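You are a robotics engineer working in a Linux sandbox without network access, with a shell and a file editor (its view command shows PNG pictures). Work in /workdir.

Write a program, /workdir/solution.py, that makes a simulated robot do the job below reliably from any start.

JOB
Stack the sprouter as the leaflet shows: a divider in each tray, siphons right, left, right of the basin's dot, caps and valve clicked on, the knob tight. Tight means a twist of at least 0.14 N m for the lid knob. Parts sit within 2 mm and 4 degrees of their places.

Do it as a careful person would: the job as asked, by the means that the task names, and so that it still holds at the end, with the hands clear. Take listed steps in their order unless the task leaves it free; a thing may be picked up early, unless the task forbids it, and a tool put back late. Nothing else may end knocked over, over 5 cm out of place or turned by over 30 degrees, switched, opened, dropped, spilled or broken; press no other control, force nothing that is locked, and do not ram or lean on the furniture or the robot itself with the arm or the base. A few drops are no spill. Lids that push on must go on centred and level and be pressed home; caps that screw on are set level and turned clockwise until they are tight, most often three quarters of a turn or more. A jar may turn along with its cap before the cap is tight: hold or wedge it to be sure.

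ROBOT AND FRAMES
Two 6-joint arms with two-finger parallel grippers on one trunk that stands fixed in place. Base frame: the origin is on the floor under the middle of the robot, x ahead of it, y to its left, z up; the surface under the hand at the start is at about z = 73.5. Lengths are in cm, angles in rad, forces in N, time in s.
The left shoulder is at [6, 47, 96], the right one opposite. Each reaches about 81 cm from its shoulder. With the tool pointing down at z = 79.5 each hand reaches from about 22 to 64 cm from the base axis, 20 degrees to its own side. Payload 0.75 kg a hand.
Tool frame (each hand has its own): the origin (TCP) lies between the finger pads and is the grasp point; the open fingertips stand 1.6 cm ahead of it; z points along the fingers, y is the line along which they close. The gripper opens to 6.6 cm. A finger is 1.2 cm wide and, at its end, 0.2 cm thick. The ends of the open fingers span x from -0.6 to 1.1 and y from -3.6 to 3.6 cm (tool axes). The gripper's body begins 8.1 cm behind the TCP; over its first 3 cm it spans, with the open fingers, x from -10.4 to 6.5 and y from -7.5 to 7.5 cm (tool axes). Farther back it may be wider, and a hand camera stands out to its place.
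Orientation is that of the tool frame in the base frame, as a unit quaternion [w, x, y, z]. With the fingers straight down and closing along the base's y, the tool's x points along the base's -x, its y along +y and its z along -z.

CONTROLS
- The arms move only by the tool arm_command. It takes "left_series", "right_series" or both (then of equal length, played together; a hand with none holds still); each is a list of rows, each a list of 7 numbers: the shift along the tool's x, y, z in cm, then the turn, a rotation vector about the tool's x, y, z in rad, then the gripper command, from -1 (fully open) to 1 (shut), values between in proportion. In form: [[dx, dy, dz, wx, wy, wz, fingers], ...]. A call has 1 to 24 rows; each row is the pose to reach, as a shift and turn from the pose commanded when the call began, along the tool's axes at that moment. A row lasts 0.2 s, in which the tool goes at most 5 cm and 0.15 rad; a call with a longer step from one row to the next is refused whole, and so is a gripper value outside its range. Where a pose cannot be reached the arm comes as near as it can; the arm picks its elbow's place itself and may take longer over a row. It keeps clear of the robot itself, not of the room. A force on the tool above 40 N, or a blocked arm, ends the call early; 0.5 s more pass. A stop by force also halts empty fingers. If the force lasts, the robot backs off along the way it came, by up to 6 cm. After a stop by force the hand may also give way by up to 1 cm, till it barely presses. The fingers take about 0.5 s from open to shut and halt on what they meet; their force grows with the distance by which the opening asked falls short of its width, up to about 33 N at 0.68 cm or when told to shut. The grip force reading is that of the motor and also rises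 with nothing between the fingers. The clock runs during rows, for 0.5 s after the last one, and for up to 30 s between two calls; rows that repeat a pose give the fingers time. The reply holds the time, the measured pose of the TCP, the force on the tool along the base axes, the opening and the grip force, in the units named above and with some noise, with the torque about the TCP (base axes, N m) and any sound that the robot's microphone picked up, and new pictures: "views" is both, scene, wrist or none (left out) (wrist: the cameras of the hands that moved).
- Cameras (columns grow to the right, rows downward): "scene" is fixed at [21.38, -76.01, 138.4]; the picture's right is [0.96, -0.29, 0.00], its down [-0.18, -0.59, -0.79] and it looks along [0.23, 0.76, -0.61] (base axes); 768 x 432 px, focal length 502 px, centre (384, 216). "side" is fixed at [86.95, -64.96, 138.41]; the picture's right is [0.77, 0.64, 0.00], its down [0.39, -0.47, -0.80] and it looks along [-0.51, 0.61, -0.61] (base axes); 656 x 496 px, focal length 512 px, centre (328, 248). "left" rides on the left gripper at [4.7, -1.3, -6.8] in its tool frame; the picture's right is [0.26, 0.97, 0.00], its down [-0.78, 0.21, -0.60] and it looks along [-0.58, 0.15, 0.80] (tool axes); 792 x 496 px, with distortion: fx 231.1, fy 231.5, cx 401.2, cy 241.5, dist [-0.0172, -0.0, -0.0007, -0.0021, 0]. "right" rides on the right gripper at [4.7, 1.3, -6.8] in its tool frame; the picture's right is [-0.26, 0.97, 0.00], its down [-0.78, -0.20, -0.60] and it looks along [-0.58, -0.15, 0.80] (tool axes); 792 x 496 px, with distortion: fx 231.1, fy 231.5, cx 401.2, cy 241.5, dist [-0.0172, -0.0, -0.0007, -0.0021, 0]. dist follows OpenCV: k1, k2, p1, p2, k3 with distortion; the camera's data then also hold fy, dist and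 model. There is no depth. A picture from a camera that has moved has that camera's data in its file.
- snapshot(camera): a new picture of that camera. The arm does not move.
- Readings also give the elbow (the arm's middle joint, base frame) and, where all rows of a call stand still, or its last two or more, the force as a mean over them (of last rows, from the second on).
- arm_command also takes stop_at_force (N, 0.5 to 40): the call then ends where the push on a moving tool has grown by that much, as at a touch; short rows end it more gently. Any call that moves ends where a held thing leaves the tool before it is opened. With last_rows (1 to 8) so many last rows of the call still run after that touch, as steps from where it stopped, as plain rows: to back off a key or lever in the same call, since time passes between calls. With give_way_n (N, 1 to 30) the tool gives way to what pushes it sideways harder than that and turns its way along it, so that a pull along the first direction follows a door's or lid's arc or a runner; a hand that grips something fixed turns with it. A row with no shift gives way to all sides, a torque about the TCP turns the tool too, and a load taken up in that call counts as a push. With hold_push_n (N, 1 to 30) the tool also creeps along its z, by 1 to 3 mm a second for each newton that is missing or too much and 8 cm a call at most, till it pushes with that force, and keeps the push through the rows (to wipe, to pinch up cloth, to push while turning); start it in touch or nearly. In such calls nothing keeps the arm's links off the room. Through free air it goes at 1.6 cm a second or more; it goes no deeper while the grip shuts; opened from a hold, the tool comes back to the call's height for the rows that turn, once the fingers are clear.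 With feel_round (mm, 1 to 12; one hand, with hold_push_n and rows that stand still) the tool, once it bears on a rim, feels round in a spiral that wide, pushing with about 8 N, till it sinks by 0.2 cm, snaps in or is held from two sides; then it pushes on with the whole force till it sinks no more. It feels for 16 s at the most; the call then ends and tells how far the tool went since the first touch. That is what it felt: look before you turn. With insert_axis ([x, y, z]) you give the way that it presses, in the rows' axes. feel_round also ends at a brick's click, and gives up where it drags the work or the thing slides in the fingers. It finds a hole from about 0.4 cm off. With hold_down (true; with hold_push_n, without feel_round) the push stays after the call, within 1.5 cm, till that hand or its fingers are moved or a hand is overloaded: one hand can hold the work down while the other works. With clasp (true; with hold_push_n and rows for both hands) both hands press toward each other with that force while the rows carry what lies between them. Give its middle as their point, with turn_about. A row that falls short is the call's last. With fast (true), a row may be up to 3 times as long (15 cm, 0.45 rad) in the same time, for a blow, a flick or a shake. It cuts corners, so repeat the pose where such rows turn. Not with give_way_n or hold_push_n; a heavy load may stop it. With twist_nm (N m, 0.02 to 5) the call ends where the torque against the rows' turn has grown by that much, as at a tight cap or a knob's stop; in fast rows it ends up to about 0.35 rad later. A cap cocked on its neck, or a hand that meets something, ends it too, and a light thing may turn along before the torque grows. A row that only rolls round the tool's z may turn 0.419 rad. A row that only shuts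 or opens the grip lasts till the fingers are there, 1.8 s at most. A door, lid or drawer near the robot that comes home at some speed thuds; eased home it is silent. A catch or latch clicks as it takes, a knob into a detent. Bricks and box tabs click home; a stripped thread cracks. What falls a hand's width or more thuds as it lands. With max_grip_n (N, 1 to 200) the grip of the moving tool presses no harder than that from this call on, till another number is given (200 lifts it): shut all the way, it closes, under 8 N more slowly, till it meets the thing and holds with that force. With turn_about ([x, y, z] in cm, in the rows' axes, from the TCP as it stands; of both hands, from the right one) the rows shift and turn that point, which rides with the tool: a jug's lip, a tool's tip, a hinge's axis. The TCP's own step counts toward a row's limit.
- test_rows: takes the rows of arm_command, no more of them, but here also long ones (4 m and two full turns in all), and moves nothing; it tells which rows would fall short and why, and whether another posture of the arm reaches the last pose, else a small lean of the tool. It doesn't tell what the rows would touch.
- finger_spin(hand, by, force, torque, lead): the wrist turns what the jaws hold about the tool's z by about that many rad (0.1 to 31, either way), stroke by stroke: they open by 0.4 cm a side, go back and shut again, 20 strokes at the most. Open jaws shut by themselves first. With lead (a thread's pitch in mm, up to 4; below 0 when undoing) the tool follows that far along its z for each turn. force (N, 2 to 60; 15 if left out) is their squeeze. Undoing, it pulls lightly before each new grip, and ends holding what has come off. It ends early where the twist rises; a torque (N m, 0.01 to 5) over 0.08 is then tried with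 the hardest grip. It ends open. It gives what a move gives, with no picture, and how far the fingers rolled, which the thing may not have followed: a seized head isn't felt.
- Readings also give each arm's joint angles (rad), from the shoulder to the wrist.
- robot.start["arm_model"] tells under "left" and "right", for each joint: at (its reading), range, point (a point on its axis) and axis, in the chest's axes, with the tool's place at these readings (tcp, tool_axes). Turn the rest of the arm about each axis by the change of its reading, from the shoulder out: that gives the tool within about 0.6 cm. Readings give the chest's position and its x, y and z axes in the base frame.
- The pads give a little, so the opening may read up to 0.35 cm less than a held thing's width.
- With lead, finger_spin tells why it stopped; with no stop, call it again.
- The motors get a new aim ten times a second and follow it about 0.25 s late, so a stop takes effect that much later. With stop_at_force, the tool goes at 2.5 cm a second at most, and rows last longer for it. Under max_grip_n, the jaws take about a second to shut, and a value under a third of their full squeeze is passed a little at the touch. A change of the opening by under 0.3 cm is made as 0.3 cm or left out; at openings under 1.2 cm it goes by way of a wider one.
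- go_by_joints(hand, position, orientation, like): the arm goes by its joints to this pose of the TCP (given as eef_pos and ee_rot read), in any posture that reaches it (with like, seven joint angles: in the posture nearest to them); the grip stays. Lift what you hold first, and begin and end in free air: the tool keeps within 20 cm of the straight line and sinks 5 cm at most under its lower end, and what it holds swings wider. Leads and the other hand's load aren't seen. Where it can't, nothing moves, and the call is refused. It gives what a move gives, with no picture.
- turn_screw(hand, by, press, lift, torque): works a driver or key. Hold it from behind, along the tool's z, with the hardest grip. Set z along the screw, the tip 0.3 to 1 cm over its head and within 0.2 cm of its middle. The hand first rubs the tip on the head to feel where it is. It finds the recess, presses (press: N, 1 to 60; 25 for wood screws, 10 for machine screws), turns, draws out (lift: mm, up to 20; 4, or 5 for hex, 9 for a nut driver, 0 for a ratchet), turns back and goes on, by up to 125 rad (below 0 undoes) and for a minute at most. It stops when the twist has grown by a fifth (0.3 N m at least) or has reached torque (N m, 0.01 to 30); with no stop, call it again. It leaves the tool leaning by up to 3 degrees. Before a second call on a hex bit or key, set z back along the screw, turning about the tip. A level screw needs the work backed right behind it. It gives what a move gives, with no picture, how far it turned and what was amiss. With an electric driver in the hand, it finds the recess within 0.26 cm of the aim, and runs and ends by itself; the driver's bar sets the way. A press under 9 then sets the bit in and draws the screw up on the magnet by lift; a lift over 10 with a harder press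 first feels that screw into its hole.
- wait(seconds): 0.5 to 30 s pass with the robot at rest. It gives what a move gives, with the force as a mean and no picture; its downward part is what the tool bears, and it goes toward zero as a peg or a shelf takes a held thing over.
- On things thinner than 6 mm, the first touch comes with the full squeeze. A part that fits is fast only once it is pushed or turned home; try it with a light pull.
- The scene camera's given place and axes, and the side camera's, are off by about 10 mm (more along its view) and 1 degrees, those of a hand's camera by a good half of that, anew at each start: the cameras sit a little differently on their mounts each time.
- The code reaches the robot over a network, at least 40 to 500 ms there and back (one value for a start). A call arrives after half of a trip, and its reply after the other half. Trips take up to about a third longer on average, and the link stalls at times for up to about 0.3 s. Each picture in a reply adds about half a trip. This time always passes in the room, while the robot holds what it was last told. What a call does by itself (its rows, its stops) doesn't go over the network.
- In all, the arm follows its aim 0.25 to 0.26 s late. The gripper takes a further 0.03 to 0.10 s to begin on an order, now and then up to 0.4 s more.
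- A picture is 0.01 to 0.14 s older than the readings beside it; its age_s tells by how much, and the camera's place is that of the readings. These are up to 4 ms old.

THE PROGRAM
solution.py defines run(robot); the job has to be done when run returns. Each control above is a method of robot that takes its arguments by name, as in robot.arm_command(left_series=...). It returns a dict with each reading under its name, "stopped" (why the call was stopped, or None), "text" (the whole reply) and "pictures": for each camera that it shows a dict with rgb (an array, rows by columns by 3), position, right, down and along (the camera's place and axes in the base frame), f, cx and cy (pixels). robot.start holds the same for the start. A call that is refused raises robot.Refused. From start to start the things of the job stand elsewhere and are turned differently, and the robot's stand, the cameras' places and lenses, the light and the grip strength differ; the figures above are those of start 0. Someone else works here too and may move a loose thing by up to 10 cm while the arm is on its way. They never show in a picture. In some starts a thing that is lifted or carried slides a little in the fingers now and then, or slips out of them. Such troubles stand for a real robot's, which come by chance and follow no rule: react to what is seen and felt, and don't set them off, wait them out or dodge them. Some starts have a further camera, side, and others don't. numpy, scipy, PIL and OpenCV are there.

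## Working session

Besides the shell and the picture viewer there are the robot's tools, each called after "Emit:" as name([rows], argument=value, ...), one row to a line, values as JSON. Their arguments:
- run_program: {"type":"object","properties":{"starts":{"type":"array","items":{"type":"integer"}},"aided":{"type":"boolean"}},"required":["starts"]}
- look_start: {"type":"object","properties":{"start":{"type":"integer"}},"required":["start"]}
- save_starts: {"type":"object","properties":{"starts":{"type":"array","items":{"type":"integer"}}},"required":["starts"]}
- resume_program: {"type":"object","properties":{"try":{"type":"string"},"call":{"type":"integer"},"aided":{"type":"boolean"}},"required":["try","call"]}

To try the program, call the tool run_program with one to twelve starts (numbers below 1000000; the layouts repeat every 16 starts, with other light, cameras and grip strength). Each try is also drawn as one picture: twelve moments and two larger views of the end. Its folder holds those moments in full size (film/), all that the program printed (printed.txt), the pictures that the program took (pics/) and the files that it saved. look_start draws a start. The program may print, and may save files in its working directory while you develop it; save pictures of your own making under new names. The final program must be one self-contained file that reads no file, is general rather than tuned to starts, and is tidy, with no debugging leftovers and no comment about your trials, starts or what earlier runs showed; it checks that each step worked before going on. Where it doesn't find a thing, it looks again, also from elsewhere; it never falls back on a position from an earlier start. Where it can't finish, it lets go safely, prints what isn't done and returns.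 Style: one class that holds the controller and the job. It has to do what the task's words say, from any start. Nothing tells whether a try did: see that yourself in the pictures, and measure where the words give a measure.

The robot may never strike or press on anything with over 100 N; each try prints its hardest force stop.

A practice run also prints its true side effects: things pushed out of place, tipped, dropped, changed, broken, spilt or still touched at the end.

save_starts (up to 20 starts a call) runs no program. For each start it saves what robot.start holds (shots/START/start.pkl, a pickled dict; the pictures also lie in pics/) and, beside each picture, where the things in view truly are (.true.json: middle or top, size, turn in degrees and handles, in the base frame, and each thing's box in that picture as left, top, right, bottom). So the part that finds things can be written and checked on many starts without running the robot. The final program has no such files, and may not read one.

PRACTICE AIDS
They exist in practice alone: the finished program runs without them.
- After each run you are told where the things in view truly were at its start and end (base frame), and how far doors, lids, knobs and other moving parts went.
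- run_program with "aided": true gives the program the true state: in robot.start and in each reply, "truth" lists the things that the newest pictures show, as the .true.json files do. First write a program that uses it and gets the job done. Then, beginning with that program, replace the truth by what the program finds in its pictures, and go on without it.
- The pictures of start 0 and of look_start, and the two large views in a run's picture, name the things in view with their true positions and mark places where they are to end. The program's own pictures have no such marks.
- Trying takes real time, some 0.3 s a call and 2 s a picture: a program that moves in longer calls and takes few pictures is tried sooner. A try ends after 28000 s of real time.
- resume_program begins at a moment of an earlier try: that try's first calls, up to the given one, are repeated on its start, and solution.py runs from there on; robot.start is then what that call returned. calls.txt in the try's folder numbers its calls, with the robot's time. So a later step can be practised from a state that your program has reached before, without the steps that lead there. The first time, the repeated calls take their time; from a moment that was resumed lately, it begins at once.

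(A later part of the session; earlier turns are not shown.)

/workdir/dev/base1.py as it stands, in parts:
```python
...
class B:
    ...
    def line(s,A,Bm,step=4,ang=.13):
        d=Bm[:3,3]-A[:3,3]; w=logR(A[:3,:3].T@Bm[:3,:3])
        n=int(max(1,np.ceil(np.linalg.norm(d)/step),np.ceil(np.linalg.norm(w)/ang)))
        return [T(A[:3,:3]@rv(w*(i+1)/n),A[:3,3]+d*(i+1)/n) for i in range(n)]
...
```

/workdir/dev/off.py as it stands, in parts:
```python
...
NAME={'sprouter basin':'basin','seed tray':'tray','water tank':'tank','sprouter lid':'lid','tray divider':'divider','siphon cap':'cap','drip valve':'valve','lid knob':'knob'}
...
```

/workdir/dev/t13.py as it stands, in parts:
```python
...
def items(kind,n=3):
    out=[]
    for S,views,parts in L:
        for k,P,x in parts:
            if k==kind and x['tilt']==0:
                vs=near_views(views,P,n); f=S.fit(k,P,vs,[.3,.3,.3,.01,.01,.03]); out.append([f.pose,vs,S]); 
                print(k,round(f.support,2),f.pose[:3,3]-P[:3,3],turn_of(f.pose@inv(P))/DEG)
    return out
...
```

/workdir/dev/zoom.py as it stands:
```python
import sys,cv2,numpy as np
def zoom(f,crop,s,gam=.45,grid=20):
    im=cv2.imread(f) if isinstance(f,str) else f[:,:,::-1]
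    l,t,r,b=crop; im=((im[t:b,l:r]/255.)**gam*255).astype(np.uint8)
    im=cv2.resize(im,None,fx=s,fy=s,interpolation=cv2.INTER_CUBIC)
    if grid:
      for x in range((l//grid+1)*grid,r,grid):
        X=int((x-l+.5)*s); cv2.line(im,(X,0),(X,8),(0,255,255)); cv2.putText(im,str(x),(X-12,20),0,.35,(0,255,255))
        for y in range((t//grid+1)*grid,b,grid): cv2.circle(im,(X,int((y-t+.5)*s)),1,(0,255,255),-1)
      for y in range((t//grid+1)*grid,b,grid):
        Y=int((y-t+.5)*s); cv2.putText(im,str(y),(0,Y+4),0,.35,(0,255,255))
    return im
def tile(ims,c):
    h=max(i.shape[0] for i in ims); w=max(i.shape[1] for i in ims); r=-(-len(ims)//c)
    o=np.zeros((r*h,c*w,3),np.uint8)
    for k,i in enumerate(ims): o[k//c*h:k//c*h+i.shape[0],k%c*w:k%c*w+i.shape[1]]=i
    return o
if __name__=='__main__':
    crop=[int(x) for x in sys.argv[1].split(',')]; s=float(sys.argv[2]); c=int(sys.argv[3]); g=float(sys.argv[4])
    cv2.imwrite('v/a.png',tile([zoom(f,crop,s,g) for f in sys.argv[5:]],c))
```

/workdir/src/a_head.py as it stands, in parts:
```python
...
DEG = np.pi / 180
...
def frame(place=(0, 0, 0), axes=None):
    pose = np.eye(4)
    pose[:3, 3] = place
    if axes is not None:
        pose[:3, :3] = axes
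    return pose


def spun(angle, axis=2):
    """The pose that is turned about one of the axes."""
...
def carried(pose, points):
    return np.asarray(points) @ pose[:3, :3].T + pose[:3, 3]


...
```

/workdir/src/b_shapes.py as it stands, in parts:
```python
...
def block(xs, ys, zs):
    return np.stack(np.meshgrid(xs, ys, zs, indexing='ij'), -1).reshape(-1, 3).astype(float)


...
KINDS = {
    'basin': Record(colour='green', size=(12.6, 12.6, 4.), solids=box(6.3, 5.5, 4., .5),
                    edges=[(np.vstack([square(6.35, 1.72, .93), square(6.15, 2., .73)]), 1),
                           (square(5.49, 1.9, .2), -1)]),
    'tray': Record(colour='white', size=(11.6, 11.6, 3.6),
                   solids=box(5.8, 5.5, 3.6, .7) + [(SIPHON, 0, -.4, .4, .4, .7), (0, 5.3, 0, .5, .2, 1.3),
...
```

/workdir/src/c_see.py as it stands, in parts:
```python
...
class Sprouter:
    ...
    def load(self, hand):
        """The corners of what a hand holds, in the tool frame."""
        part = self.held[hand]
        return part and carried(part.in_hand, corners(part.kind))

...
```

```bash
cd /workdir; cat src/e_move.py src/f_plan.py src/g_start.py
```

```text
    # ---- Moving ----

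    def note(self, reply):
        """Takes over the readings of a reply."""
        self.reply = reply
        for hand in HANDS:
            w, x, y, z = reply[hand + '_ee_rot']
            self.read[hand] = frame(reply[hand + '_eef_pos'], Rotation.from_quat([x, y, z, w]).as_matrix())
        return reply

    def pose(self, hand):
        return self.true_pose(hand, self.read[hand])

    def opening(self, hand):
        return self.reply[hand + '_grip_width']

    def view(self, hand):
        """The picture of the last move."""
        return self.make_view(hand, self.reply['pictures'][hand], self.read[hand], self.opening(hand))

    def joints_at(self, hand, pose, exact=True):
        """The joint readings at which the tool really is at a pose, or None where it is too far."""
        stand, offsets, sag, wrist = self.errors[hand].reshape(4, 6)
        joints = joints_for(hand, frame(SHOULDER[hand]) @ inv(pose_of(stand)) @ frame(-SHOULDER[hand])
                            @ pose @ inv(pose_of(wrist)))
        if joints is None:
            return None
        result = joints - offsets
        for _ in range(2 * exact):
            result = joints - offsets - sag * weight_torques(hand, result)
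        return result

    def strain(self, hand, pose):
        return strain_of(self.joints_at(hand, pose, False))

    def jump(self, hand, aim):
        """Goes to a commanded pose by the joints, after which the commanded pose is known."""
        x, y, z, w = Rotation.from_matrix(aim[:3, :3]).as_quat()
        self.note(self.robot.go_by_joints(hand=hand, position=aim[:3, 3].tolist(), orientation=[w, x, y, z]))
        self.aim[hand] = aim

    def command(self, hand, aims, look=False, **options):
        """Sends commanded poses as rows."""
        while aims:
            chunk, aims = aims[:20], aims[20:]
            rows = [[*step_of(inv(self.aim[hand]) @ aim).tolist(), self.grip[hand]] for aim in chunk]
            views = 'wrist' if look and not aims else 'none'
            self.note(self.robot.arm_command(**{hand + '_series': rows}, views=views, **options))
            self.aim[hand] = chunk[-1]
            if self.reply['stopped']:
                break
        return self.reply

    def move(self, hand, *poses, pace=4.5, free=True, **options):
        """Takes the tool through true poses at pace cm a row, allowing for the joints' lag, and learns that lag."""
        joints, last, aims = joints_for(hand, self.read[hand]), joints_for(hand, self.aim[hand]), [self.aim[hand]]
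        for pose in poses:
            goal = self.joints_at(hand, pose)
            if goal is None:
                raise Mishap('a pose is out of reach')
            change = goal - joints
            moving = abs(change) > .0008
            aim = np.where(moving, goal - lag_of(hand, goal, np.sign(change)) - self.extra_lag[hand], last)
            for count in range(1, 200):
                shares = np.arange(1, count + 1) / count
                shares = 1 - (1 - shares) ** 1.5 if pose is poses[-1] else shares
                leg = [tool_pose(hand, last + (aim - last) * share) for share in shares]
                steps = np.array([step_of(inv(a) @ b) for a, b in zip(aims[-1:] + leg, leg)])
                if norm(steps[:, :3], axis=1).max() < pace and norm(steps[:, 3:], axis=1).max() < min(.145, pace / 12):
                    break
            aims, joints, last = aims + leg, np.where(moving, goal, joints), aim
        self.command(hand, aims[1:] + aims[-1:], **options)
        if free and not self.reply['stopped']:
            miss = np.clip(joints_for(hand, self.read[hand]) - goal, -.012, .012)
            self.extra_lag[hand] += miss * (abs(change) > .006) * [.2, .7, .5, .25, .35, .25]

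    def trim(self, hand, pose, point):
        """Brings a point of the tool over its place at a pose, and the tool's heading right, with the wrist alone."""
        for _ in range(4):
            now = self.pose(hand)
            miss, yaw = (carried(pose, point) - carried(now, point)) * [1, 1, 0], turn_of(pose @ inv(now))[2]
            if norm(miss) < .06 and abs(yaw) < .008:
                break
            wrist = frame(carried(now, (0, 0, -LINKS[5][2])))
            now = wrist @ spun(yaw) @ inv(wrist) @ now
            arm, miss = carried(inv(wrist) @ now, point), (carried(pose, point) - carried(now, point)) * [1, 1, 0]
            self.move(hand, wrist @ frame(axes=rot(np.cross(arm, miss) / arm[2] ** 2)) @ inv(wrist) @ now, pace=1)

    def descend(self, hand, pose, point, height):
        """Comes down in steps till a point of the tool stands at a height right over its place at a pose."""
        self.travel(hand, raised(pose, height + 3))
        for rest in (1.7, .7, 0):
            self.move(hand, raised(pose, height + rest), pace=1)
        self.trim(hand, pose, point)

    def set_fingers(self, hand, opening):
        self.grip[hand] = 1 - 2 * opening / FULL_OPENING
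        return self.command(hand, [self.aim[hand]] * 3)

    # ---- Keeping clear ----

    def ground_under(self, points):
        return self.table + sampled(self.ground, (points[:, 1::-1] - PLAN[0, 0, ::-1]) / CELL)

    def gap(self, hand, pose, opening, spared=()):
        """How far the hand at this pose, and what it holds, stay from the ground and the other parts."""
        points, held = hand_points(round(opening, 1)), self.held[hand]
        if held and held not in spared:
            sides = [np.linspace(-size / 2, size / 2, 2 + int(size / 1.5)) for size in KINDS[held.kind].size]
            points = np.vstack([points, carried(held.in_hand, block(*sides))])
        points = carried(pose, points)
        others = [part for part in self.parts if part is not held and part not in spared]
        return min(gap_between(points, others), (points[:, 2] - self.ground_under(points)).min())

    def lifted(self, hand, pose, height):
        """The pose raised to a height, and drawn in towards the shoulder as far as the reach demands."""
        pose = raised(pose, max(0, height - pose[2, 3]))
        inward = frame(unit((SHOULDER[hand] - pose[:3, 3] + 20 * pose[:3, 2]) * [1, 1, 0]))
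        for _ in range(20):
            joints = self.joints_at(hand, pose, False)
            if joints is not None and joints[2] > WORKING[2, 0]:
                break
            pose = inward @ pose
        return pose

    def way_is_clear(self, hand, way, margin):
        joints = [self.joints_at(hand, pose, False) for pose in way]
        for a, b in zip(joints, joints[1:]):
            count = 2 + int(abs(b - a) @ [50, 50, 40, 25, 25, 12] / 4)
            if any(self.gap(hand, self.true_pose(hand, None, joints=between), self.opening(hand)) < margin
                   for between in np.linspace(a, b, count)[1:]):
                return False
        return True

    def travel(self, hand, goal, **options):
        """Goes to a pose by the lowest way that is clear: straight, or up, across and down."""
        start = self.pose(hand)
        margin = min(2, *(self.gap(hand, pose, self.opening(hand)) - .4 for pose in (start, goal)))
        low = max(start[2, 3], goal[2, 3])
        ways = [[start, goal]] + [[start, self.lifted(hand, start, height), self.lifted(hand, goal, height), goal]
                                  for height in np.arange(low, max(low + 6, self.table + 40), 3)]
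        for way in ways:
            if self.way_is_clear(hand, way, margin):
                self.move(hand, *way[1:], pace=3.5 if self.held[hand] else 4.7, **options)
                return
        raise Mishap('no clear way')

    # ---- Measuring ----

    def look(self, hand, pose):
        self.travel(hand, pose, look=True)
        return self.view(hand)

    def viewpoints(self, hand, part, near):
        """Two tool poses close to near that show much of a part, from different sides."""
        blank = Record(**vars(self.latest[hand]))
        blank.opening, blank.load = self.opening(hand), self.load(hand)
        self.place_view(blank)
        steps = np.arange(-3, 4) * (5 if KINDS[part.kind].size[1] > 5 else 2.5)
        options = []
        for shift in block(steps, steps, [4, 7, 10, 14]):
            camera = frame(shift) @ near @ self.mount[hand]
            points = outline(carried(inv(camera) @ part.pose, KINDS[part.kind].edges[0][0]), 24)[0]
            seen = sampled(blank.clear, pixels(blank.lens, points), cv2.BORDER_CONSTANT).mean()
            ray = camera[:3, 3] - part.pose[:3, 3]
            options.append((seen ** 3 * unit(ray)[2] / (norm(ray) + 5) / (norm(shift) + 25), unit(ray), shift))
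        chosen = []
        for _, ray, shift in sorted(options, key=lambda option: -option[0]):
            pose = frame(shift) @ near
            if (all(ray @ other < np.cos(22 * DEG) for _, other in chosen) and self.strain(hand, pose) < 9
                    and self.gap(hand, pose, self.opening(hand)) > 2):
                chosen.append((pose, ray))
            if len(chosen) == 2:
                break
        return sorted((pose for pose, _ in chosen), key=lambda pose: -norm(pose[:3, 3] - near[:3, 3]))

    def refine(self, kind, pose, views, shift=.4, tilt=.03):
        """Fits a part near a pose; one that rests about level is set level."""
        found = self.rate(kind, pose, views, [shift, shift, shift / 2, tilt, tilt, shift / 8])
        place, axis = found.pose[:3, 3], found.pose[:3, 2]
        if kind in ROUND and not .2 < abs(axis[2]) < .98:
            pose = along(place, unit(axis * [1, 1, 0]) if abs(axis[2]) < .5 else UP * np.sign(axis[2]))
        elif tilt_of(found.pose) < (12 if kind == 'divider' else 2) * DEG:
            pose = frame(place) @ spun(heading(found.pose[:3, 1]) - np.pi / 2)
        else:
            return found
        return self.rate(kind, pose, views, [.15, .15, .15, .003, .003, .03], search=False)

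    def orient(self, part, views):
        """Turns a part's frame so that it fits the basin's dot, a tray's post, or a round part's hole."""
        def contrast(pose, spot, around, facing):
            values = []
            for view in views:
                if unit(view.camera[:3, 3] - carried(pose, spot[0])) @ pose[:3, :3] @ facing > .35:
                    colour = 'light' if part.kind in ROUND else 'white'
                    inner, outer = (self.shown(view, colour, carried(pose, points)) for points in (spot, around))
                    if len(inner) == len(spot) and len(outer) > 1:
                        values.append(np.log((inner.mean() + 10) / (np.median(outer) + 10)))
            return values

        if part.kind in ROUND:
            end = -KINDS[part.kind].size[2] / 2
            spot, around = rings((.12, end))[::4], rings((.63 if part.kind == 'cap' else .78, end))[::4]
            poses = [along(part.pose[:3, 3], sign * part.pose[:3, 2]) for sign in (1, -1)]
            darkness = [contrast(pose, spot, around, -UP) for pose in poses]
            merits = [-np.mean(values) if values else HOLE for values in darkness]
        elif part.kind in ('basin', 'tray'):
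            poses = [part.pose @ spun(quarter * np.pi / 2) for quarter in range(4)]
            if part.kind == 'basin':
                spot = block([-.15, .15], [-6.3], [-.15, .15])
                merits = [max(contrast(pose, spot, block([-2, -1.5, 1.5, 2], [-6.3], [0]), [0, -1, 0]), default=0)
                          for pose in poses]
            else:
                spot = block([SIPHON], [0], [-.4, -.1, .2])
                merits = [-min(contrast(pose, spot, block([1, 3], [-2, 2], [-1]), UP), default=0) for pose in poses]
        else:
            return True
        part.pose = poses[np.argmax(merits)]
        self.last_merits = merits
        return max(merits) - sorted(merits)[-2] > .1

    # ---- Planning ----

    @staticmethod
    def grasps(kind):
        """The ways to hold a part: the tool's pose in the part's frame, the opening to come with, and a cost."""
        def hold(point, yaw, lean, depth):
            return frame(point) @ spun(yaw) @ spun(lean * DEG, 1) @ DOWN @ frame((-TIP, 0, depth - FINGER[0][0]))

        size, leans = KINDS[kind].size, (0, 12, -12, 24, -24, 36, -36)
        if kind in ('basin', 'tray', 'tank'):
            wall = KINDS[kind].solids[0][0]
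            return [Record(pose=spun(side * np.pi / 2) @ hold((along, wall, size[2] / 2 - 1), flip, lean, .9),
                           opening=2.8, cost=(lean / 20) ** 2 + abs(along) / 3)
                    for side, flip, along, lean in product(range(4), (0, np.pi), (0, 2, -2), leans)]
        if kind == 'divider':
            return [Record(pose=hold((0, along, .3), flip + np.pi / 2, lean, .7), opening=2.,
                           cost=(lean / 20) ** 2 + abs(along) / 2)
                    for flip, along, lean in product((0, np.pi), (0, 1.5, -1.5), leans)]
        height, width = {'lid': (.1, 2), 'cap': (.3, 1.6), 'valve': (.6, 2), 'knob': (.7, 3.2)}[kind]
        return [Record(pose=hold((0, 0, height), yaw * DEG, lean, .6), opening=width + 1.8, cost=(lean / 20) ** 2)
                for yaw, lean in product(range(0, 360, 30), leans)]

    def plan(self, part, goals, grasps, hands=HANDS):
        """The easiest hand, grasp and goal with which the part can be both taken and set down."""
        options = []
        for hand, grasp in product(hands, grasps):
            pose = part.pose @ grasp.pose
            first = self.strain(hand, pose) + self.strain(hand, raised(pose, 4)) if pose[2, 2] < -.55 else np.inf
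            if first < np.inf and self.gap(hand, pose, grasp.opening, [part]) > .2 and gap_between(
                    carried(pose, hand_points(grasp.opening)), [part]) > .3:
                options += [(grasp.cost + first / 2 + self.strain(hand, raised(goal @ grasp.pose, 3)), hand, grasp, goal)
                            for goal in goals]
        for cost, hand, grasp, goal in sorted(options, key=lambda option: option[0]):
            if cost < np.inf and self.strain(hand, goal @ grasp.pose) < np.inf and all(
                    self.gap(hand, raised(pose @ grasp.pose, height), grasp.opening, [part]) > .2
                    for pose, height in ((part.pose, 2), (goal, 0), (goal, 2))):
                return Record(hand=hand, grasp=grasp, goal=goal, cost=cost)
        return None

    # ---- Getting to know the robot and the table ----

    def park(self, hand):
        self.travel(hand, leaning((28, 45 * SIDE[hand], 102)))

    def survey(self, hand):
        """Pictures of the hand's half of the table."""
        views = []
        for x, y, lean in SURVEY:
            self.move(hand, leaning((x, y * SIDE[hand], 102), -15 * DEG * SIDE[hand], lean * DEG), look=True)
            views.append(self.view(hand))
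        return views

    def circle(self, hand, target):
        """Pictures of a place from all round, in varied postures."""
        views = []
        for x, y, z, aside, roll in CIRCLE:
            place = target + [x, y * SIDE[hand], z]
            ray, options = unit(target - place), []
            for column, angle in product((aside, -aside, .9, -.9), np.arange(0, 2 * np.pi, .1)):
                towards = Rotation.align_vectors([ray], [unit(np.array([column, -.55, 1]))])[0].as_matrix()
                pose = frame(place, rot(ray * angle) @ towards) @ inv(self.mount[hand])
                joints, points = self.joints_at(hand, pose, False), carried(pose, hand_points(FULL_OPENING))
                if strain_of(joints) < 9 and abs(joints[3]) < 1.3 and (points[:, 2] > target[2] + 8).all() and (
                        points[:, 0] < target[0] + 13).all():
                    options.append((abs(joints[5] + SIDE[hand] * roll) + .3 * (column != aside), pose))
            if options:
                self.move(hand, min(options, key=lambda option: option[0])[1], look=True)
                views.append(self.view(hand))
        return views

    def calibrate(self):
        """Finds the cameras' places and the arms' errors from the fingers and from pictures of the basin."""
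        views, rough = [], [1.5, 1.5, 1, .04, .04, .08]
        for hand in HANDS:
            self.jump(hand, leaning((28, 45 * SIDE[hand], 102)))
        for hand in HANDS:
            own = self.survey(hand)
            self.park(hand)
            self.balance(hand, own)
            self.find_mount(hand, own)
            views += own
        for view in views:
            self.place_view(view)
        basin = max(self.hints('basin', views, self.table + 2, 3),
                    key=lambda pose: sum(view.sighting.support - .5 for view in views if self.sight(view, pose, rough)))
        for hand in HANDS:
            views += self.circle(hand, basin[:3, 3])
            self.park(hand)
        for spread in (rough, [.5, .5, .5, .02, .02, .02], [.3, .3, .3, .02, .02, .02]):
            for view in views:
                self.sight(view, basin, spread)
            basin = self.adjust_arms(views, basin)
        self.table = basin[2, 3] - 2
        return basin, views
```

```bash
cd /workdir; cat dev/harness.py dev/x.sh dev/build.sh exp/x.py exp/e2.py exp/e3.py exp/e4.py dev/sv.py dev/mv.py
```

```text
import pickle, glob, time
np.set_printoptions(precision=2, suppress=True, linewidth=200)
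NAME={'sprouter basin':'basin','seed tray':'tray','water tank':'tank','sprouter lid':'lid','tray divider':'divider','siphon cap':'cap','drip valve':'valve','lid knob':'knob'}
class Proxy:
    def __init__(s,r,n=0): s.r=r; s.n=n; s.start=r.start; s.Refused=r.Refused; s.log=[]
    def __getattr__(s,k):
        f=getattr(s.r,k)
        def g(**a):
            s.n+=1; o=f(**a); s.log.append((s.n,k,{x:y for x,y in a.items() if 'series' not in x},{x:y for x,y in o.items() if x not in('pictures','truth')})); return o
        return g
class Pk(pickle.Pickler):
    def reducer_override(s,o):
        import types
        return (types.SimpleNamespace,(),dict(vars(o))) if isinstance(o,Record) else NotImplemented
class Un(pickle.Unpickler):
    def find_class(s,m,n): return Record if n=='SimpleNamespace' else super().find_class(m,n)
def dump(o,f): Pk(open(f,'wb')).dump(o)
def load(f): return Un(open(f,'rb')).load()
def slim(v):
    d=dict(vars(v)); d['layers']={}; d['clear']=None; d['rgb']=cv2.imencode('.png',v.rgb)[1] if v.rgb.ndim==3 else v.rgb; return Record(**d)
def fat(S,v):
    v=Record(**vars(v)); v.rgb=cv2.imdecode(v.rgb,1); S.place_view(v); return v
def save(S,name):
    d={k:v for k,v in vars(S).items() if k not in('robot','reply','latest','views')}
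    d['latest']={h:slim(v) for h,v in S.latest.items()}
    key=f"{S.reply['clock']}_{S.reply['left_eef_pos'][0]}_{S.reply['right_eef_pos'][1]}"
    dump((S.robot.n,d),f'ck_{name}_{S.robot.n}_{key}.pkl')
def resume(cls,robot):
    st=robot.start
    S=cls(Proxy(robot))
    if st['clock']==0: return S,False
    fs=sorted(glob.glob(f"/workdir/runs/*/ck_*_{st['left_eef_pos'][0]}_{st['right_eef_pos'][1]}.pkl"))
    if not fs:
        def miss(f):
            c,a,b=map(float,f[:-4].split('_')[-3:]); return abs(c-st['clock'])*.05+abs(a-st['left_eef_pos'][0])+abs(b-st['right_eef_pos'][1])
        fs=[min(glob.glob('/workdir/runs/*/ck_*.pkl'),key=miss)]; print('nearest checkpoint',fs,st['clock'])
    S.robot.n,d=load(fs[-1]); vars(S).update(d); S.latest={h:fat(S,v) for h,v in S.latest.items()}
    return S,True
#!/bin/sh
cd /workdir; cat exp/x.py exp/$1.py > /tmp/e.py; dev/build.sh /tmp/e.py
#!/bin/sh
cd /workdir; if [ -n "$1" ]; then cat src/*.py dev/harness.py $1 > solution.py; else cat src/*.py fin/z_run.py > solution.py; fi; python3 -m py_compile solution.py && wc -l solution.py
def six(a,b):
    return np.r_[(a[:3,3]-b[:3,3])*10,turn_of(a[:3,:3]@b[:3,:3].T)/DEG].round(1)
MOVES=[]
class X(Sprouter):
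    def move(s,h,*P,**k):
        q0=joints_for(h,s.read[h]); a0=joints_for(h,s.aim[h]); r=super().move(h,*P,**k)
        MOVES.append((s.robot.n,h,q0,a0,s.joints_at(h,P[-1]),joints_for(h,s.aim[h]),joints_for(h,s.read[h]),s.ways[h],six(s.pose(h),P[-1]),s.held[h] and s.held[h].kind)); return r
    def view(s,h):
        v=super().view(h); v.n=s.robot.n; s.views.append(v); return v
    def say(s,h,tag=''):
        t=[l for l in s.reply['text'].split('\n') if not l.startswith(('left_','right_','chest','clock','left j','right j'))]
        print(' ',tag,s.robot.n,'F',s.reply.get(h+'_mean force',s.reply[h+'_force']),'M',s.reply[h+'_moment'],'w',s.opening(h),s.reply['stopped'] or '',' | '.join(t)[:400])
    def from_truth(s):
        s.parts=[]
        for x in s.truth:
            if x['name'] in NAME:
                P=s.W@frame(x['centre'])@spun(x['yaw']*DEG); s.parts.append(Record(kind=NAME[x['name']],pose=P,tilt=x['tilt'],used=False))
            if 'board' in x['name']:
                P=s.W@frame(x['centre'])@spun(x['yaw']*DEG); l=(PLAN-P[:2,3])@P[:2,:2]
                s.ground[(abs(l)<np.array(x['size'][:2])/2).all(2)]=1
    def get(s,kind):
        p=[p for p in s.parts if p.kind==kind and not p.used and p.tilt==0] or [p for p in s.parts if p.kind==kind and not p.used]
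        p[0].used=True; return p[0]
    def use(s,h):
        o=HANDS[h=='left']
        if abs(s.read[o][1,3])<40 or s.read[o][2,3]<97: s.grip[o]=-1.; s.park(o)
    def lower(s,h,goal,hs=(2.5,1.5,.7,0),tag=''):
        e=[]
        for z in hs:
            s.move(h,raised(goal,z),pace=1); e.append(six(s.pose(h),raised(goal,z))[:3].tolist())
        print('  lower',tag,e,six(s.pose(h),raised(goal,z))[3:])
    def in_hand(s,h,part):
        s.held[h]=None; v=s.view(h); s.held[h]=part; T=s.pose(h)
        f=s.fit(part.kind,T@part.in_hand,[v],[.2,.08,.2,.02,.04,.02],axes=T[:3,:3])
        print('  in hand',round(f.support,2),round(f.seen,2),six(inv(T)@f.pose,part.in_hand),np.sqrt(np.diag(f.covariance))[:3]*10)
        v.items=[(part.kind,f.pose)]; part.in_hand=inv(T)@f.pose
    def meas(s,h,part,near,spread,tag=''):
        n=len(s.views); f=s.measure(h,part,near,spread)
        for v in s.views[n:]: v.items=[(part.kind,f.pose)]
        print('  meas',tag,part.kind,round(f.support,2),round(f.seen,2),six(f.pose,part.pose),np.sqrt(np.diag(f.covariance))[:3]*10); part.pose=f.pose; return f
    def take(s,part,goals):
        G=s.grasps(part.kind); t=time.time(); p=s.plan(part,goals,G); h=p.hand; s.use(h); s.grip[h]=-1.
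        print(part.kind,h,'cost',round(p.cost,2),'t',round(time.time()-t,1),'call',s.robot.n)
        big=KINDS[part.kind].size[1]>5; r=.1 if part.tilt else .005
        s.meas(h,part,part.pose@p.grasp.pose,[.4,.4,.2,r,r,.03 if big else .001])
        p=s.plan(part,goals,G,[h]); goal=part.pose@p.grasp.pose
        s.grip[h]=1-2*p.grasp.opening/FULL_OPENING; s.travel(h,raised(goal,5)); s.lower(h,goal,(2.5,0))
        s.set_fingers(h,0); s.say(h,'shut'); part.in_hand=inv(s.pose(h))@part.pose; s.held[h]=part
        s.move(h,raised(s.pose(h),.3),raised(s.pose(h),4),pace=1.2,look=True); s.in_hand(h,part)
        return p
    def let_go(s,h,p,extra=1.2):
        part=s.held[h]; part.pose=s.pose(h)@part.in_hand; s.set_fingers(h,s.opening(h)+extra); s.held[h]=None
        s.move(h,raised(s.pose(h),.3),raised(s.pose(h),5),pace=1.5); s.jump(h,s.read[h].copy()); s.grip[h]=-1.
    def over(s,p,part,base,rel,z=3):
        h=p.hand; s.meas(h,base,base.pose@rel@inv(part.in_hand),[.2,.2,.15,.005,.005,.02],'base')
        goal=base.pose@rel; T=goal@inv(part.in_hand); s.travel(h,raised(T,z+2)); return T
    def rel_of(s,base,goal): return inv(base.pose)@goal
    def push(s,h,tag,n=3,**k):
        a=s.pose(h); s.command(h,[s.aim[h]]*n,**k); s.say(h,tag); print('   went',six(s.pose(h),a))
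def done(S):
    dump([slim(v) for v in S.views],'views.pkl'); dump((S.robot.log,S.mount,S.errors,S.gains),'log.pkl'); dump(MOVES,'moves.pkl')
def turns(P,n): return [P@spun(k*2*np.pi/n) for k in range(n)]
class X(Sprouter):
    def view(s,h):
        v=super().view(h); v.n=s.robot.n; s.views.append(v); return v
def run(robot):
    S,res=resume(X,robot); S.views=[]
    P,views=S.calibrate(); tr=robot.start['truth']
    B=[x for x in tr if x['name']=='sprouter basin'][0]; dy=(heading(P[:3,0])-B['yaw']*DEG+np.pi/4)%(np.pi/2)-np.pi/4
    S.W=frame(P[:3,3])@spun(dy)@frame(-np.array(B['centre'])); S.truth=tr
    print(P[:3,3]-B['centre'],dy/DEG,len(S.last_misses),S.last_misses.max())
    save(S,'cal'); pickle.dump([slim(v) for v in S.views],open('views.pkl','wb'))
def run(robot):
    S,res=resume(X,robot); S.views=[]
    if not S.parts: S.from_truth()
    try: job(S)
    except Exception:
        import traceback; print(traceback.format_exc()[-600:])
    finally: done(S)
def job(S):
    B=S.get('basin'); G=frame((35,B.pose[1,3]+3,B.pose[2,3]))@spun(-np.pi/2)
    p=S.take(B,[G]); h=p.hand; T=G@inv(B.in_hand); S.travel(h,raised(T,3)); S.lower(h,T,(1.5,.5,-.1)); S.say(h); S.let_go(h,p)
    S.meas(h,B,T,[.3,.3,.2,.005,.005,.03],'after'); save(S,'basin')
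    t=S.get('tray'); rel=frame((0,0,3.4)); p=S.take(t,[B.pose@rel]); h=p.hand
    T=S.over(p,t,B,rel); S.lower(h,T,(2.5,1.5,.8,.4,0,-.3)); S.say(h); S.let_go(h,p)
    t.pose=B.pose@rel; S.meas(h,t,T,[.2,.2,.2,.02,.02,.02],'after'); save(S,'tray')
    c=S.get('cap'); p=S.take(c,turns(t.pose@frame((3,0,-.1)),12)); h=p.hand; rel=inv(t.pose)@p.goal
    T=S.over(p,c,t,rel,4); S.lower(h,T,(4,3,2.4)); S.command(h,[S.aim[h]],look=True); S.view(h).items=[]; save(S,'overcap')
    S.push(h,'cap',hold_push_n=25,feel_round=3); print('   vs goal',six(S.pose(h),T)); S.let_go(h,p)
    c.pose=t.pose@rel; S.meas(h,c,T,[.1,.1,.3,.01,.01,.001],'after'); save(S,'cap')
    d=S.get('divider'); p=S.take(d,turns(t.pose,2)); h=p.hand; rel=inv(t.pose)@p.goal
    T=S.over(p,d,t,rel,4); S.lower(h,T,(4,3,2.4,1.6,.8,0,-.3)); S.say(h); S.let_go(h,p)
    d.pose=t.pose@rel; S.meas(h,d,T,[.1,.1,.3,.01,.01,.01],'after'); save(S,'div')
def run(robot):
    S,res=resume(X,robot); S.views=[]; S.from_truth(); h='right'
    S.travel(h,leaning((35,-5,92),.5)); S.move(h,leaning((35,-5,88),.5),pace=1)
    np.set_printoptions(precision=0)
    def step(d,n=2,**k):
        a=joints_for(h,S.aim[h])+np.array(d)/1000; S.command(h,[tool_pose(h,a)]*n,**k); q=joints_for(h,S.read[h]); return (q-a)*1000,q
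    def series(name,d,n,rows=2):
        q0=joints_for(h,S.read[h]); R=[step(d,rows) for _ in range(n)]
        print(name,d); 
        for j in range(6):
            if d[j] or not any(d): print('   j',j,np.array([r[0][j] for r in R]))
    series('still',[0]*6,5)
    series('w+',[2,0,0,2,2,2],10); series('w-',[-2,0,0,-2,-2,-2],10)
    series('big+',[8,0,0,8,8,8],8); series('big-',[-8,0,0,-8,-8,-8],8)
    series('down',[0,10,3,0,-13,0],8)
    series('still',[0]*6,4)
exec(open('/workdir/dev/off.py').read())
def views_of(d):
    S=blank(); log,S.mount,S.errors,S.gains=pickle.load(open(d+'/log.pkl','rb')); out=[]
    for v in pickle.load(open(d+'/views.pkl','rb')):
        v.rgb=cv2.imdecode(v.rgb,1); S.place_view(v); out.append(v)
    return S,out,log
if __name__=='__main__':
    S,V,log=views_of(sys.argv[1]); sel=[int(x) for x in sys.argv[2].split(',')] if len(sys.argv)>2 and sys.argv[2] else [v.n for v in V]; ims=[]; px=int(sys.argv[3]) if len(sys.argv)>3 else 135
    for v in V:
        if v.n in sel:
            it=getattr(v,'items',[])
            if it:
                u=pixels(v.lens,carried(inv(v.camera)@it[0][1],corners(it[0][0]))); u=np.clip(u,0,[792,496]); c=(u.min(0)+u.max(0))/2; r=min(max((u.max(0)-u.min(0)).max()*.6,40),246); c=np.clip(c,r,[792-r,496-r])
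                im=overlay(v,it,np.r_[c-r,c+r],px/r,True,.8).copy()
            else: im=overlay(v,[],(200,0,600,400),px/200,False,.8).copy()
            cv2.putText(im,str(v.n),(3,14),0,.5,(0,0,255),2); ims.append(im)
    cv2.imwrite('/workdir/v/a.png',tile(ims,max(1,min(len(ims),700//px))))
import pickle,sys,numpy as np
np.set_printoptions(precision=0,suppress=True,linewidth=200)
M=pickle.load(open(sys.argv[1]+'/moves.pkl','rb')); lo,hi=map(int,sys.argv[2:4])
for n,h,q0,a0,goal,aim,q,ways,err,held in M:
    if lo<=n<=hi: print(n,h[0],'want',(goal-q0)*1000,'daim',(aim-a0)*1000,'miss',(q-goal)*1000,'lag',(q-aim)*1000,err[:3].tolist(),held or '')
```

```bash
cd /workdir; cat dev/off.py dev/t20.py; ls shots/1 shots/1/pics; python3 -c "
import json
d=json.load(open('shots/1/pics/000_scene.true.json'))
d=d if isinstance(d,list) else d[list(d)[0]]
for x in d[:30]: print({k:v for k,v in x.items() if k!='box'})
" | cut -c1-220
```

```text
import sys,glob,json,pickle,time; sys.path.insert(0,'/workdir/dev')
from zoom import tile,zoom
def src(*names):
    return ''.join(open(f).read() for f in sorted(glob.glob('/workdir/src/*.py')) if not names or f.split('/')[-1][0] in names)
exec(src())
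np.set_printoptions(precision=2,suppress=True,linewidth=170)
def pic(f):
    d=json.load(open(f.replace('.png','.json'))); d['rgb']=cv2.imread(f)[:,:,::-1].copy(); return d
def blank():
    class R: start=pickle.load(open('/workdir/shots/0/start.pkl','rb'))
    return Sprouter(R)
def load_run(s,run='007'):
    d=f'/workdir/runs/{run}_start{s}'; V,moves,tr=pickle.load(open(d+'/log.pkl','rb'))
    fs=[f for f in sorted(glob.glob(d+'/pics/*.png')) if '/000_' not in f]
    S=blank(); views=[]
    for (tag,h,read,w),f in zip(V,fs):
        assert h in f; v=S.make_view(h,pic(f),read,w); v.tag=tag; v.file=f; views.append(v)
    return S,views,tr
def overlay(v,items,crop=None,s=2,mask=True,gam=1):
    im=((v.rgb/255.)**gam*255).astype(np.uint8)
    if mask: im[(cv2.morphologyEx(v.clear,cv2.MORPH_GRADIENT,np.ones((2,2)))>0)]=(0,160,255)
    im=cv2.resize(im,None,fx=s,fy=s,interpolation=cv2.INTER_CUBIC)
    for kind,pose in items:
        for pts,sg in (KINDS[kind].edges if isinstance(kind,str) else [(kind,0)]):
            P=carried(inv(v.camera)@pose,pts)
            for u in pixels(v.lens,outline(P,60)[0] if sg else P):
                cv2.circle(im,(int(((u[0]+.5)*s-.5)*16),int(((u[1]+.5)*s-.5)*16)),14,(255,0,255) if sg>0 else (255,255,0),-1,cv2.LINE_AA,4)
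    if crop is not None:
        c=[int(x*s) for x in crop]; im=im[max(0,c[1]):c[3],max(0,c[0]):c[2]]
    return im[:,:,::-1]
NAME={'sprouter basin':'basin','seed tray':'tray','water tank':'tank','sprouter lid':'lid','tray divider':'divider','siphon cap':'cap','drip valve':'valve','lid knob':'knob'}
def shape_fit(S,kind,make,x0,items,spread,names=None,step=.04):
    """items: list of [pose, views]; maximise the summed merit over shape parameters"""
    from scipy.optimize import minimize
    def f(x,keep=False):
        KINDS[kind].edges=make(*x); t=0
        for it in items:
            r=it[2].fit(kind,it[0],it[1],spread,search=False); t+=r.support
            if keep: it[0]=r.pose
        return -t/len(items)
    x=np.array(x0,float); print(x,f(x,True))
    for k in range(2):
        r=minimize(f,x,method='Nelder-Mead',options=dict(initial_simplex=np.vstack([x,x+step*np.eye(len(x))]),maxfev=25*len(x),xatol=.005,fatol=.001)); x=r.x; print(np.round(x,3).tolist(),f(x,True))
    return x
def load_cal(s):
    S,views,tr=load_run(s); S.mount,S.errors,S.gains,P=pickle.load(open(f'/workdir/dev/cal{s}.pkl','rb'))
    for v in views: S.place_view(v)
    B=[x for x in tr if x['name']=='sprouter basin'][0]; dy=(heading(P[:3,0])-B['yaw']*DEG+np.pi/4)%(np.pi/2)-np.pi/4
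    W=frame(P[:3,3])@spun(dy)@frame(-np.array(B['centre'])); S.table=P[2,3]-2; S.W=W; S.B=P
    parts=[(NAME[x['name']],W@frame(x['centre'])@spun(x['yaw']*DEG),x) for x in tr if x['name'] in NAME]
    return S,[v for v in views if v.tag in('survey','cal')],parts
def near_views(views,pose,n=6,S=None):
    c=[]
    for v in views:
        p=carried(inv(v.camera),pose[:3,3]); u=pixels(v.lens,p)
        if p[2]>3 and 5<u[0]<787 and 5<u[1]<490 and v.clear[int(u[1]),int(u[0])]: c.append((norm(p)**2/(v.camera[2,3]-pose[2,3]),v))
    return [v for _,v in sorted(c,key=lambda x:x[0])[:n]]
def around(v,pose,r=60):
    c=np.clip(pixels(v.lens,carried(inv(v.camera),pose[:3,3])),r,[792-r,496-r]).astype(int); return np.r_[c-r,c+r]
exec(open('/workdir/dev/off.py').read())
for s in map(int,sys.argv[1:]):
    S,views,parts=load_cal(s); t=time.time()
    b,seen=S.plan_of(views,'board',S.table+1); w,_=S.plan_of(views,'wood',S.table)
    S.map_ground(views)
    cv2.imwrite(f'v/g{s}.png',np.uint8(np.dstack([b,S.ground*.4,w])*255*seen[...,None])[::-1,::-1])
    known=[Record(kind='basin',pose=S.B)]
    for kind,n in (('tank',1),('tray',3),('lid',1),('divider',3),('cap',3),('valve',1),('knob',1)):
        F=S.find(kind,views,n,known); known+=F; out=[]
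        for f in F:
            k,P,x=min([p for p in parts if p[0]==kind],key=lambda p:norm(p[1][:3,3]-f.pose[:3,3]))
            per=90 if kind in('tank','tray','lid') else 180
            out.append(f"{f.score:.2f}{(f.pose[:3,3]-P[:3,3]).round(1)}t{tilt_of(f.pose)/DEG:.0f}/{x['tilt']}"+(f"y{(heading(f.pose[:3,0])/DEG-x['yaw']+per/2)%per-per/2:.0f}" if kind not in ROUND else ''))
        rest=[round(float(f.score),2) for f in S.last_fits if not any(f.pose is g.pose for g in F)]
        if len(F)<n: print([(f.pose[:3,3],round(f.support,2),round(tilt_of(f.pose)/DEG)) for f in S.last_fits],[p[1][:3,3] for p in parts if p[0]==kind])
        print(s,kind,'MISSING' if len(F)<n else '',' '.join(out).replace('  ',' '),'rest',rest)
    S.parts=known; S.map_obstacles(); cv2.imwrite(f'v/g{s}.png',np.uint8(np.dstack([S.top*100,np.minimum(S.ground*20+(S.ground>0)*80,255),w*120]))[::-1,::-1])
    print('time',round(time.time()-t,1))
shots/1:
pics
start.pkl

shots/1/pics:
000_left.json
000_left.png
000_left.true.json
000_right.json
000_right.png
000_right.true.json
000_scene.json
000_scene.png
000_scene.true.json
000_side.json
000_side.png
000_side.true.jsonTraceback (most recent call last):
  File "<string>", line 5, in <module>
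    for x in d[:30]: print({k:v for k,v in x.items() if k!='box'})
             ~^^^^^
TypeError: 'float' object is not subscriptable
```

```bash
cd /workdir; cat show_true.py; head -c 900 shots/1/pics/000_scene.true.json
```

```text
import json,sys,glob
for s in range(16):
    th={}
    out=[]
    for f in sorted(glob.glob(f'shots/{s}/pics/*.true.json')):
        for t in json.load(open(f))['things']:
            k=(t['name'],tuple(t['centre']))
            th[k]=t
    print('--- start',s, [f.split('_')[-1].split('.')[0] for f in sorted(glob.glob(f'shots/{s}/pics/*.png'))])
    for k in sorted(th):
        t=th[k]
        print('  ',t['name'].ljust(22),t['centre'],t['size'],'yaw',t['yaw'],'tilt',t['tilt'],t['foot_top_z'], {a:b for a,b in t.items() if a not in('name','centre','size','yaw','tilt','foot_top_z','box')} or '')
{"time_s": 0.0, "things": [{"name": "sprouter basin", "centre": [49.1, 14.9, 75.5], "size": [12.6, 12.6, 4.0], "yaw": -78.0, "tilt": 0, "foot_top_z": [73.5, 77.5], "box": [361, 241, 446, 323]}, {"name": "seed tray", "centre": [40.3, 35.4, 76.3], "size": [11.6, 11.6, 3.6], "yaw": -86.0, "tilt": 0, "foot_top_z": [74.5, 78.1], "box": [457, 194, 531, 258]}, {"name": "tray divider", "centre": [50.6, -20.5, 75.6], "size": [0.3, 10.9, 2.2], "yaw": -92.0, "tilt": 0, "foot_top_z": [74.5, 76.7], "box": [215, 289, 222, 347]}, {"name": "seed tray", "centre": [38.4, 51.4, 76.3], "size": [11.6, 11.6, 3.6], "yaw": 87.0, "tilt": 0, "foot_top_z": [74.5, 78.1], "box": [529, 178, 602, 236]}, {"name": "tray divider", "centre": [50.5, -24.0, 75.6], "size": [0.3, 10.9, 2.2], "yaw": -92.0, "tilt": 0, "foot_top_z": [74.5, 76.7], "box": [196, 292, 203, 350]}, {"name": "seed tray", "centre": [55.2, 36.5, 76.3], "
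```

```bash
cd /workdir; cat > dev/lay.py <<'EOF'
exec(open('/workdir/dev/off.py').read())
def truth(s):
    th={}
    for f in sorted(glob.glob(f'/workdir/shots/{s}/pics/*.true.json')):
        for t in json.load(open(f))['things']: th[(t['name'],tuple(t['centre']))]=t
    return list(th.values())
COL={'green':(40,160,40),'white':(255,255,255),'blue':(220,90,30),'red':(30,30,220),'yellow':(0,220,240)}
def draw(items,k=2.6,title=''):
    im=np.full((int(56*k),int(144*k),3),90,np.uint8)
    def px(p): return np.int32(np.c_[(72-p[:,1])*k,(76-p[:,0])*k]*16)
    for P,size,col,txt in items:
        c=carried(P,block(*np.outer(size,[-.5,.5]))); h=cv2.convexHull(px(c)); cv2.fillConvexPoly(im,h,col,cv2.LINE_AA,4)
        if txt: cv2.putText(im,txt,tuple(int(v) for v in px(P[None,:3,3])[0]//16+[3,-2]),0,.33,(0,0,0),1)
    cv2.line(im,(int(72*k),0),(int(72*k),im.shape[0]),(0,0,0)); cv2.line(im,(0,int(43*k)),(im.shape[1],int(43*k)),(0,0,0)); cv2.putText(im,title,(2,12),0,.45,(0,255,255)); im[-1]=0; im[:,-1]=0
    return im
if __name__=='__main__':
    ims=[]
    for s in range(16):
        T=truth(s); it=[]
        for t in sorted(T,key=lambda t:t['foot_top_z'][1]):
            P=frame(t['centre'])@spun(t['yaw']*DEG)
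            col=COL[KINDS[NAME[t['name']]].colour] if t['name'] in NAME else (190,160,150) if 'board' in t['name'] else (120,120,200)
            it.append((P,t['size'],col,(str(t['tilt']) if t['tilt'] else '') if t['name'] in NAME or 'board' in t['name'] else t['name'][:6]))
        ims.append(draw(it,title=str(s)))
    cv2.imwrite('v/a.png',tile(ims,4))
    print({t['name'] for s in range(16) for t in truth(s)})
EOF
export OMP_NUM_THREADS=1; python3 dev/lay.py
```

```text
{'tray divider', 'sprouter lid', 'siphon cap', 'drip valve', 'sprouter basin', 'lid knob', 'sprouter parts board', 'seed tray', 'water tank'}
```

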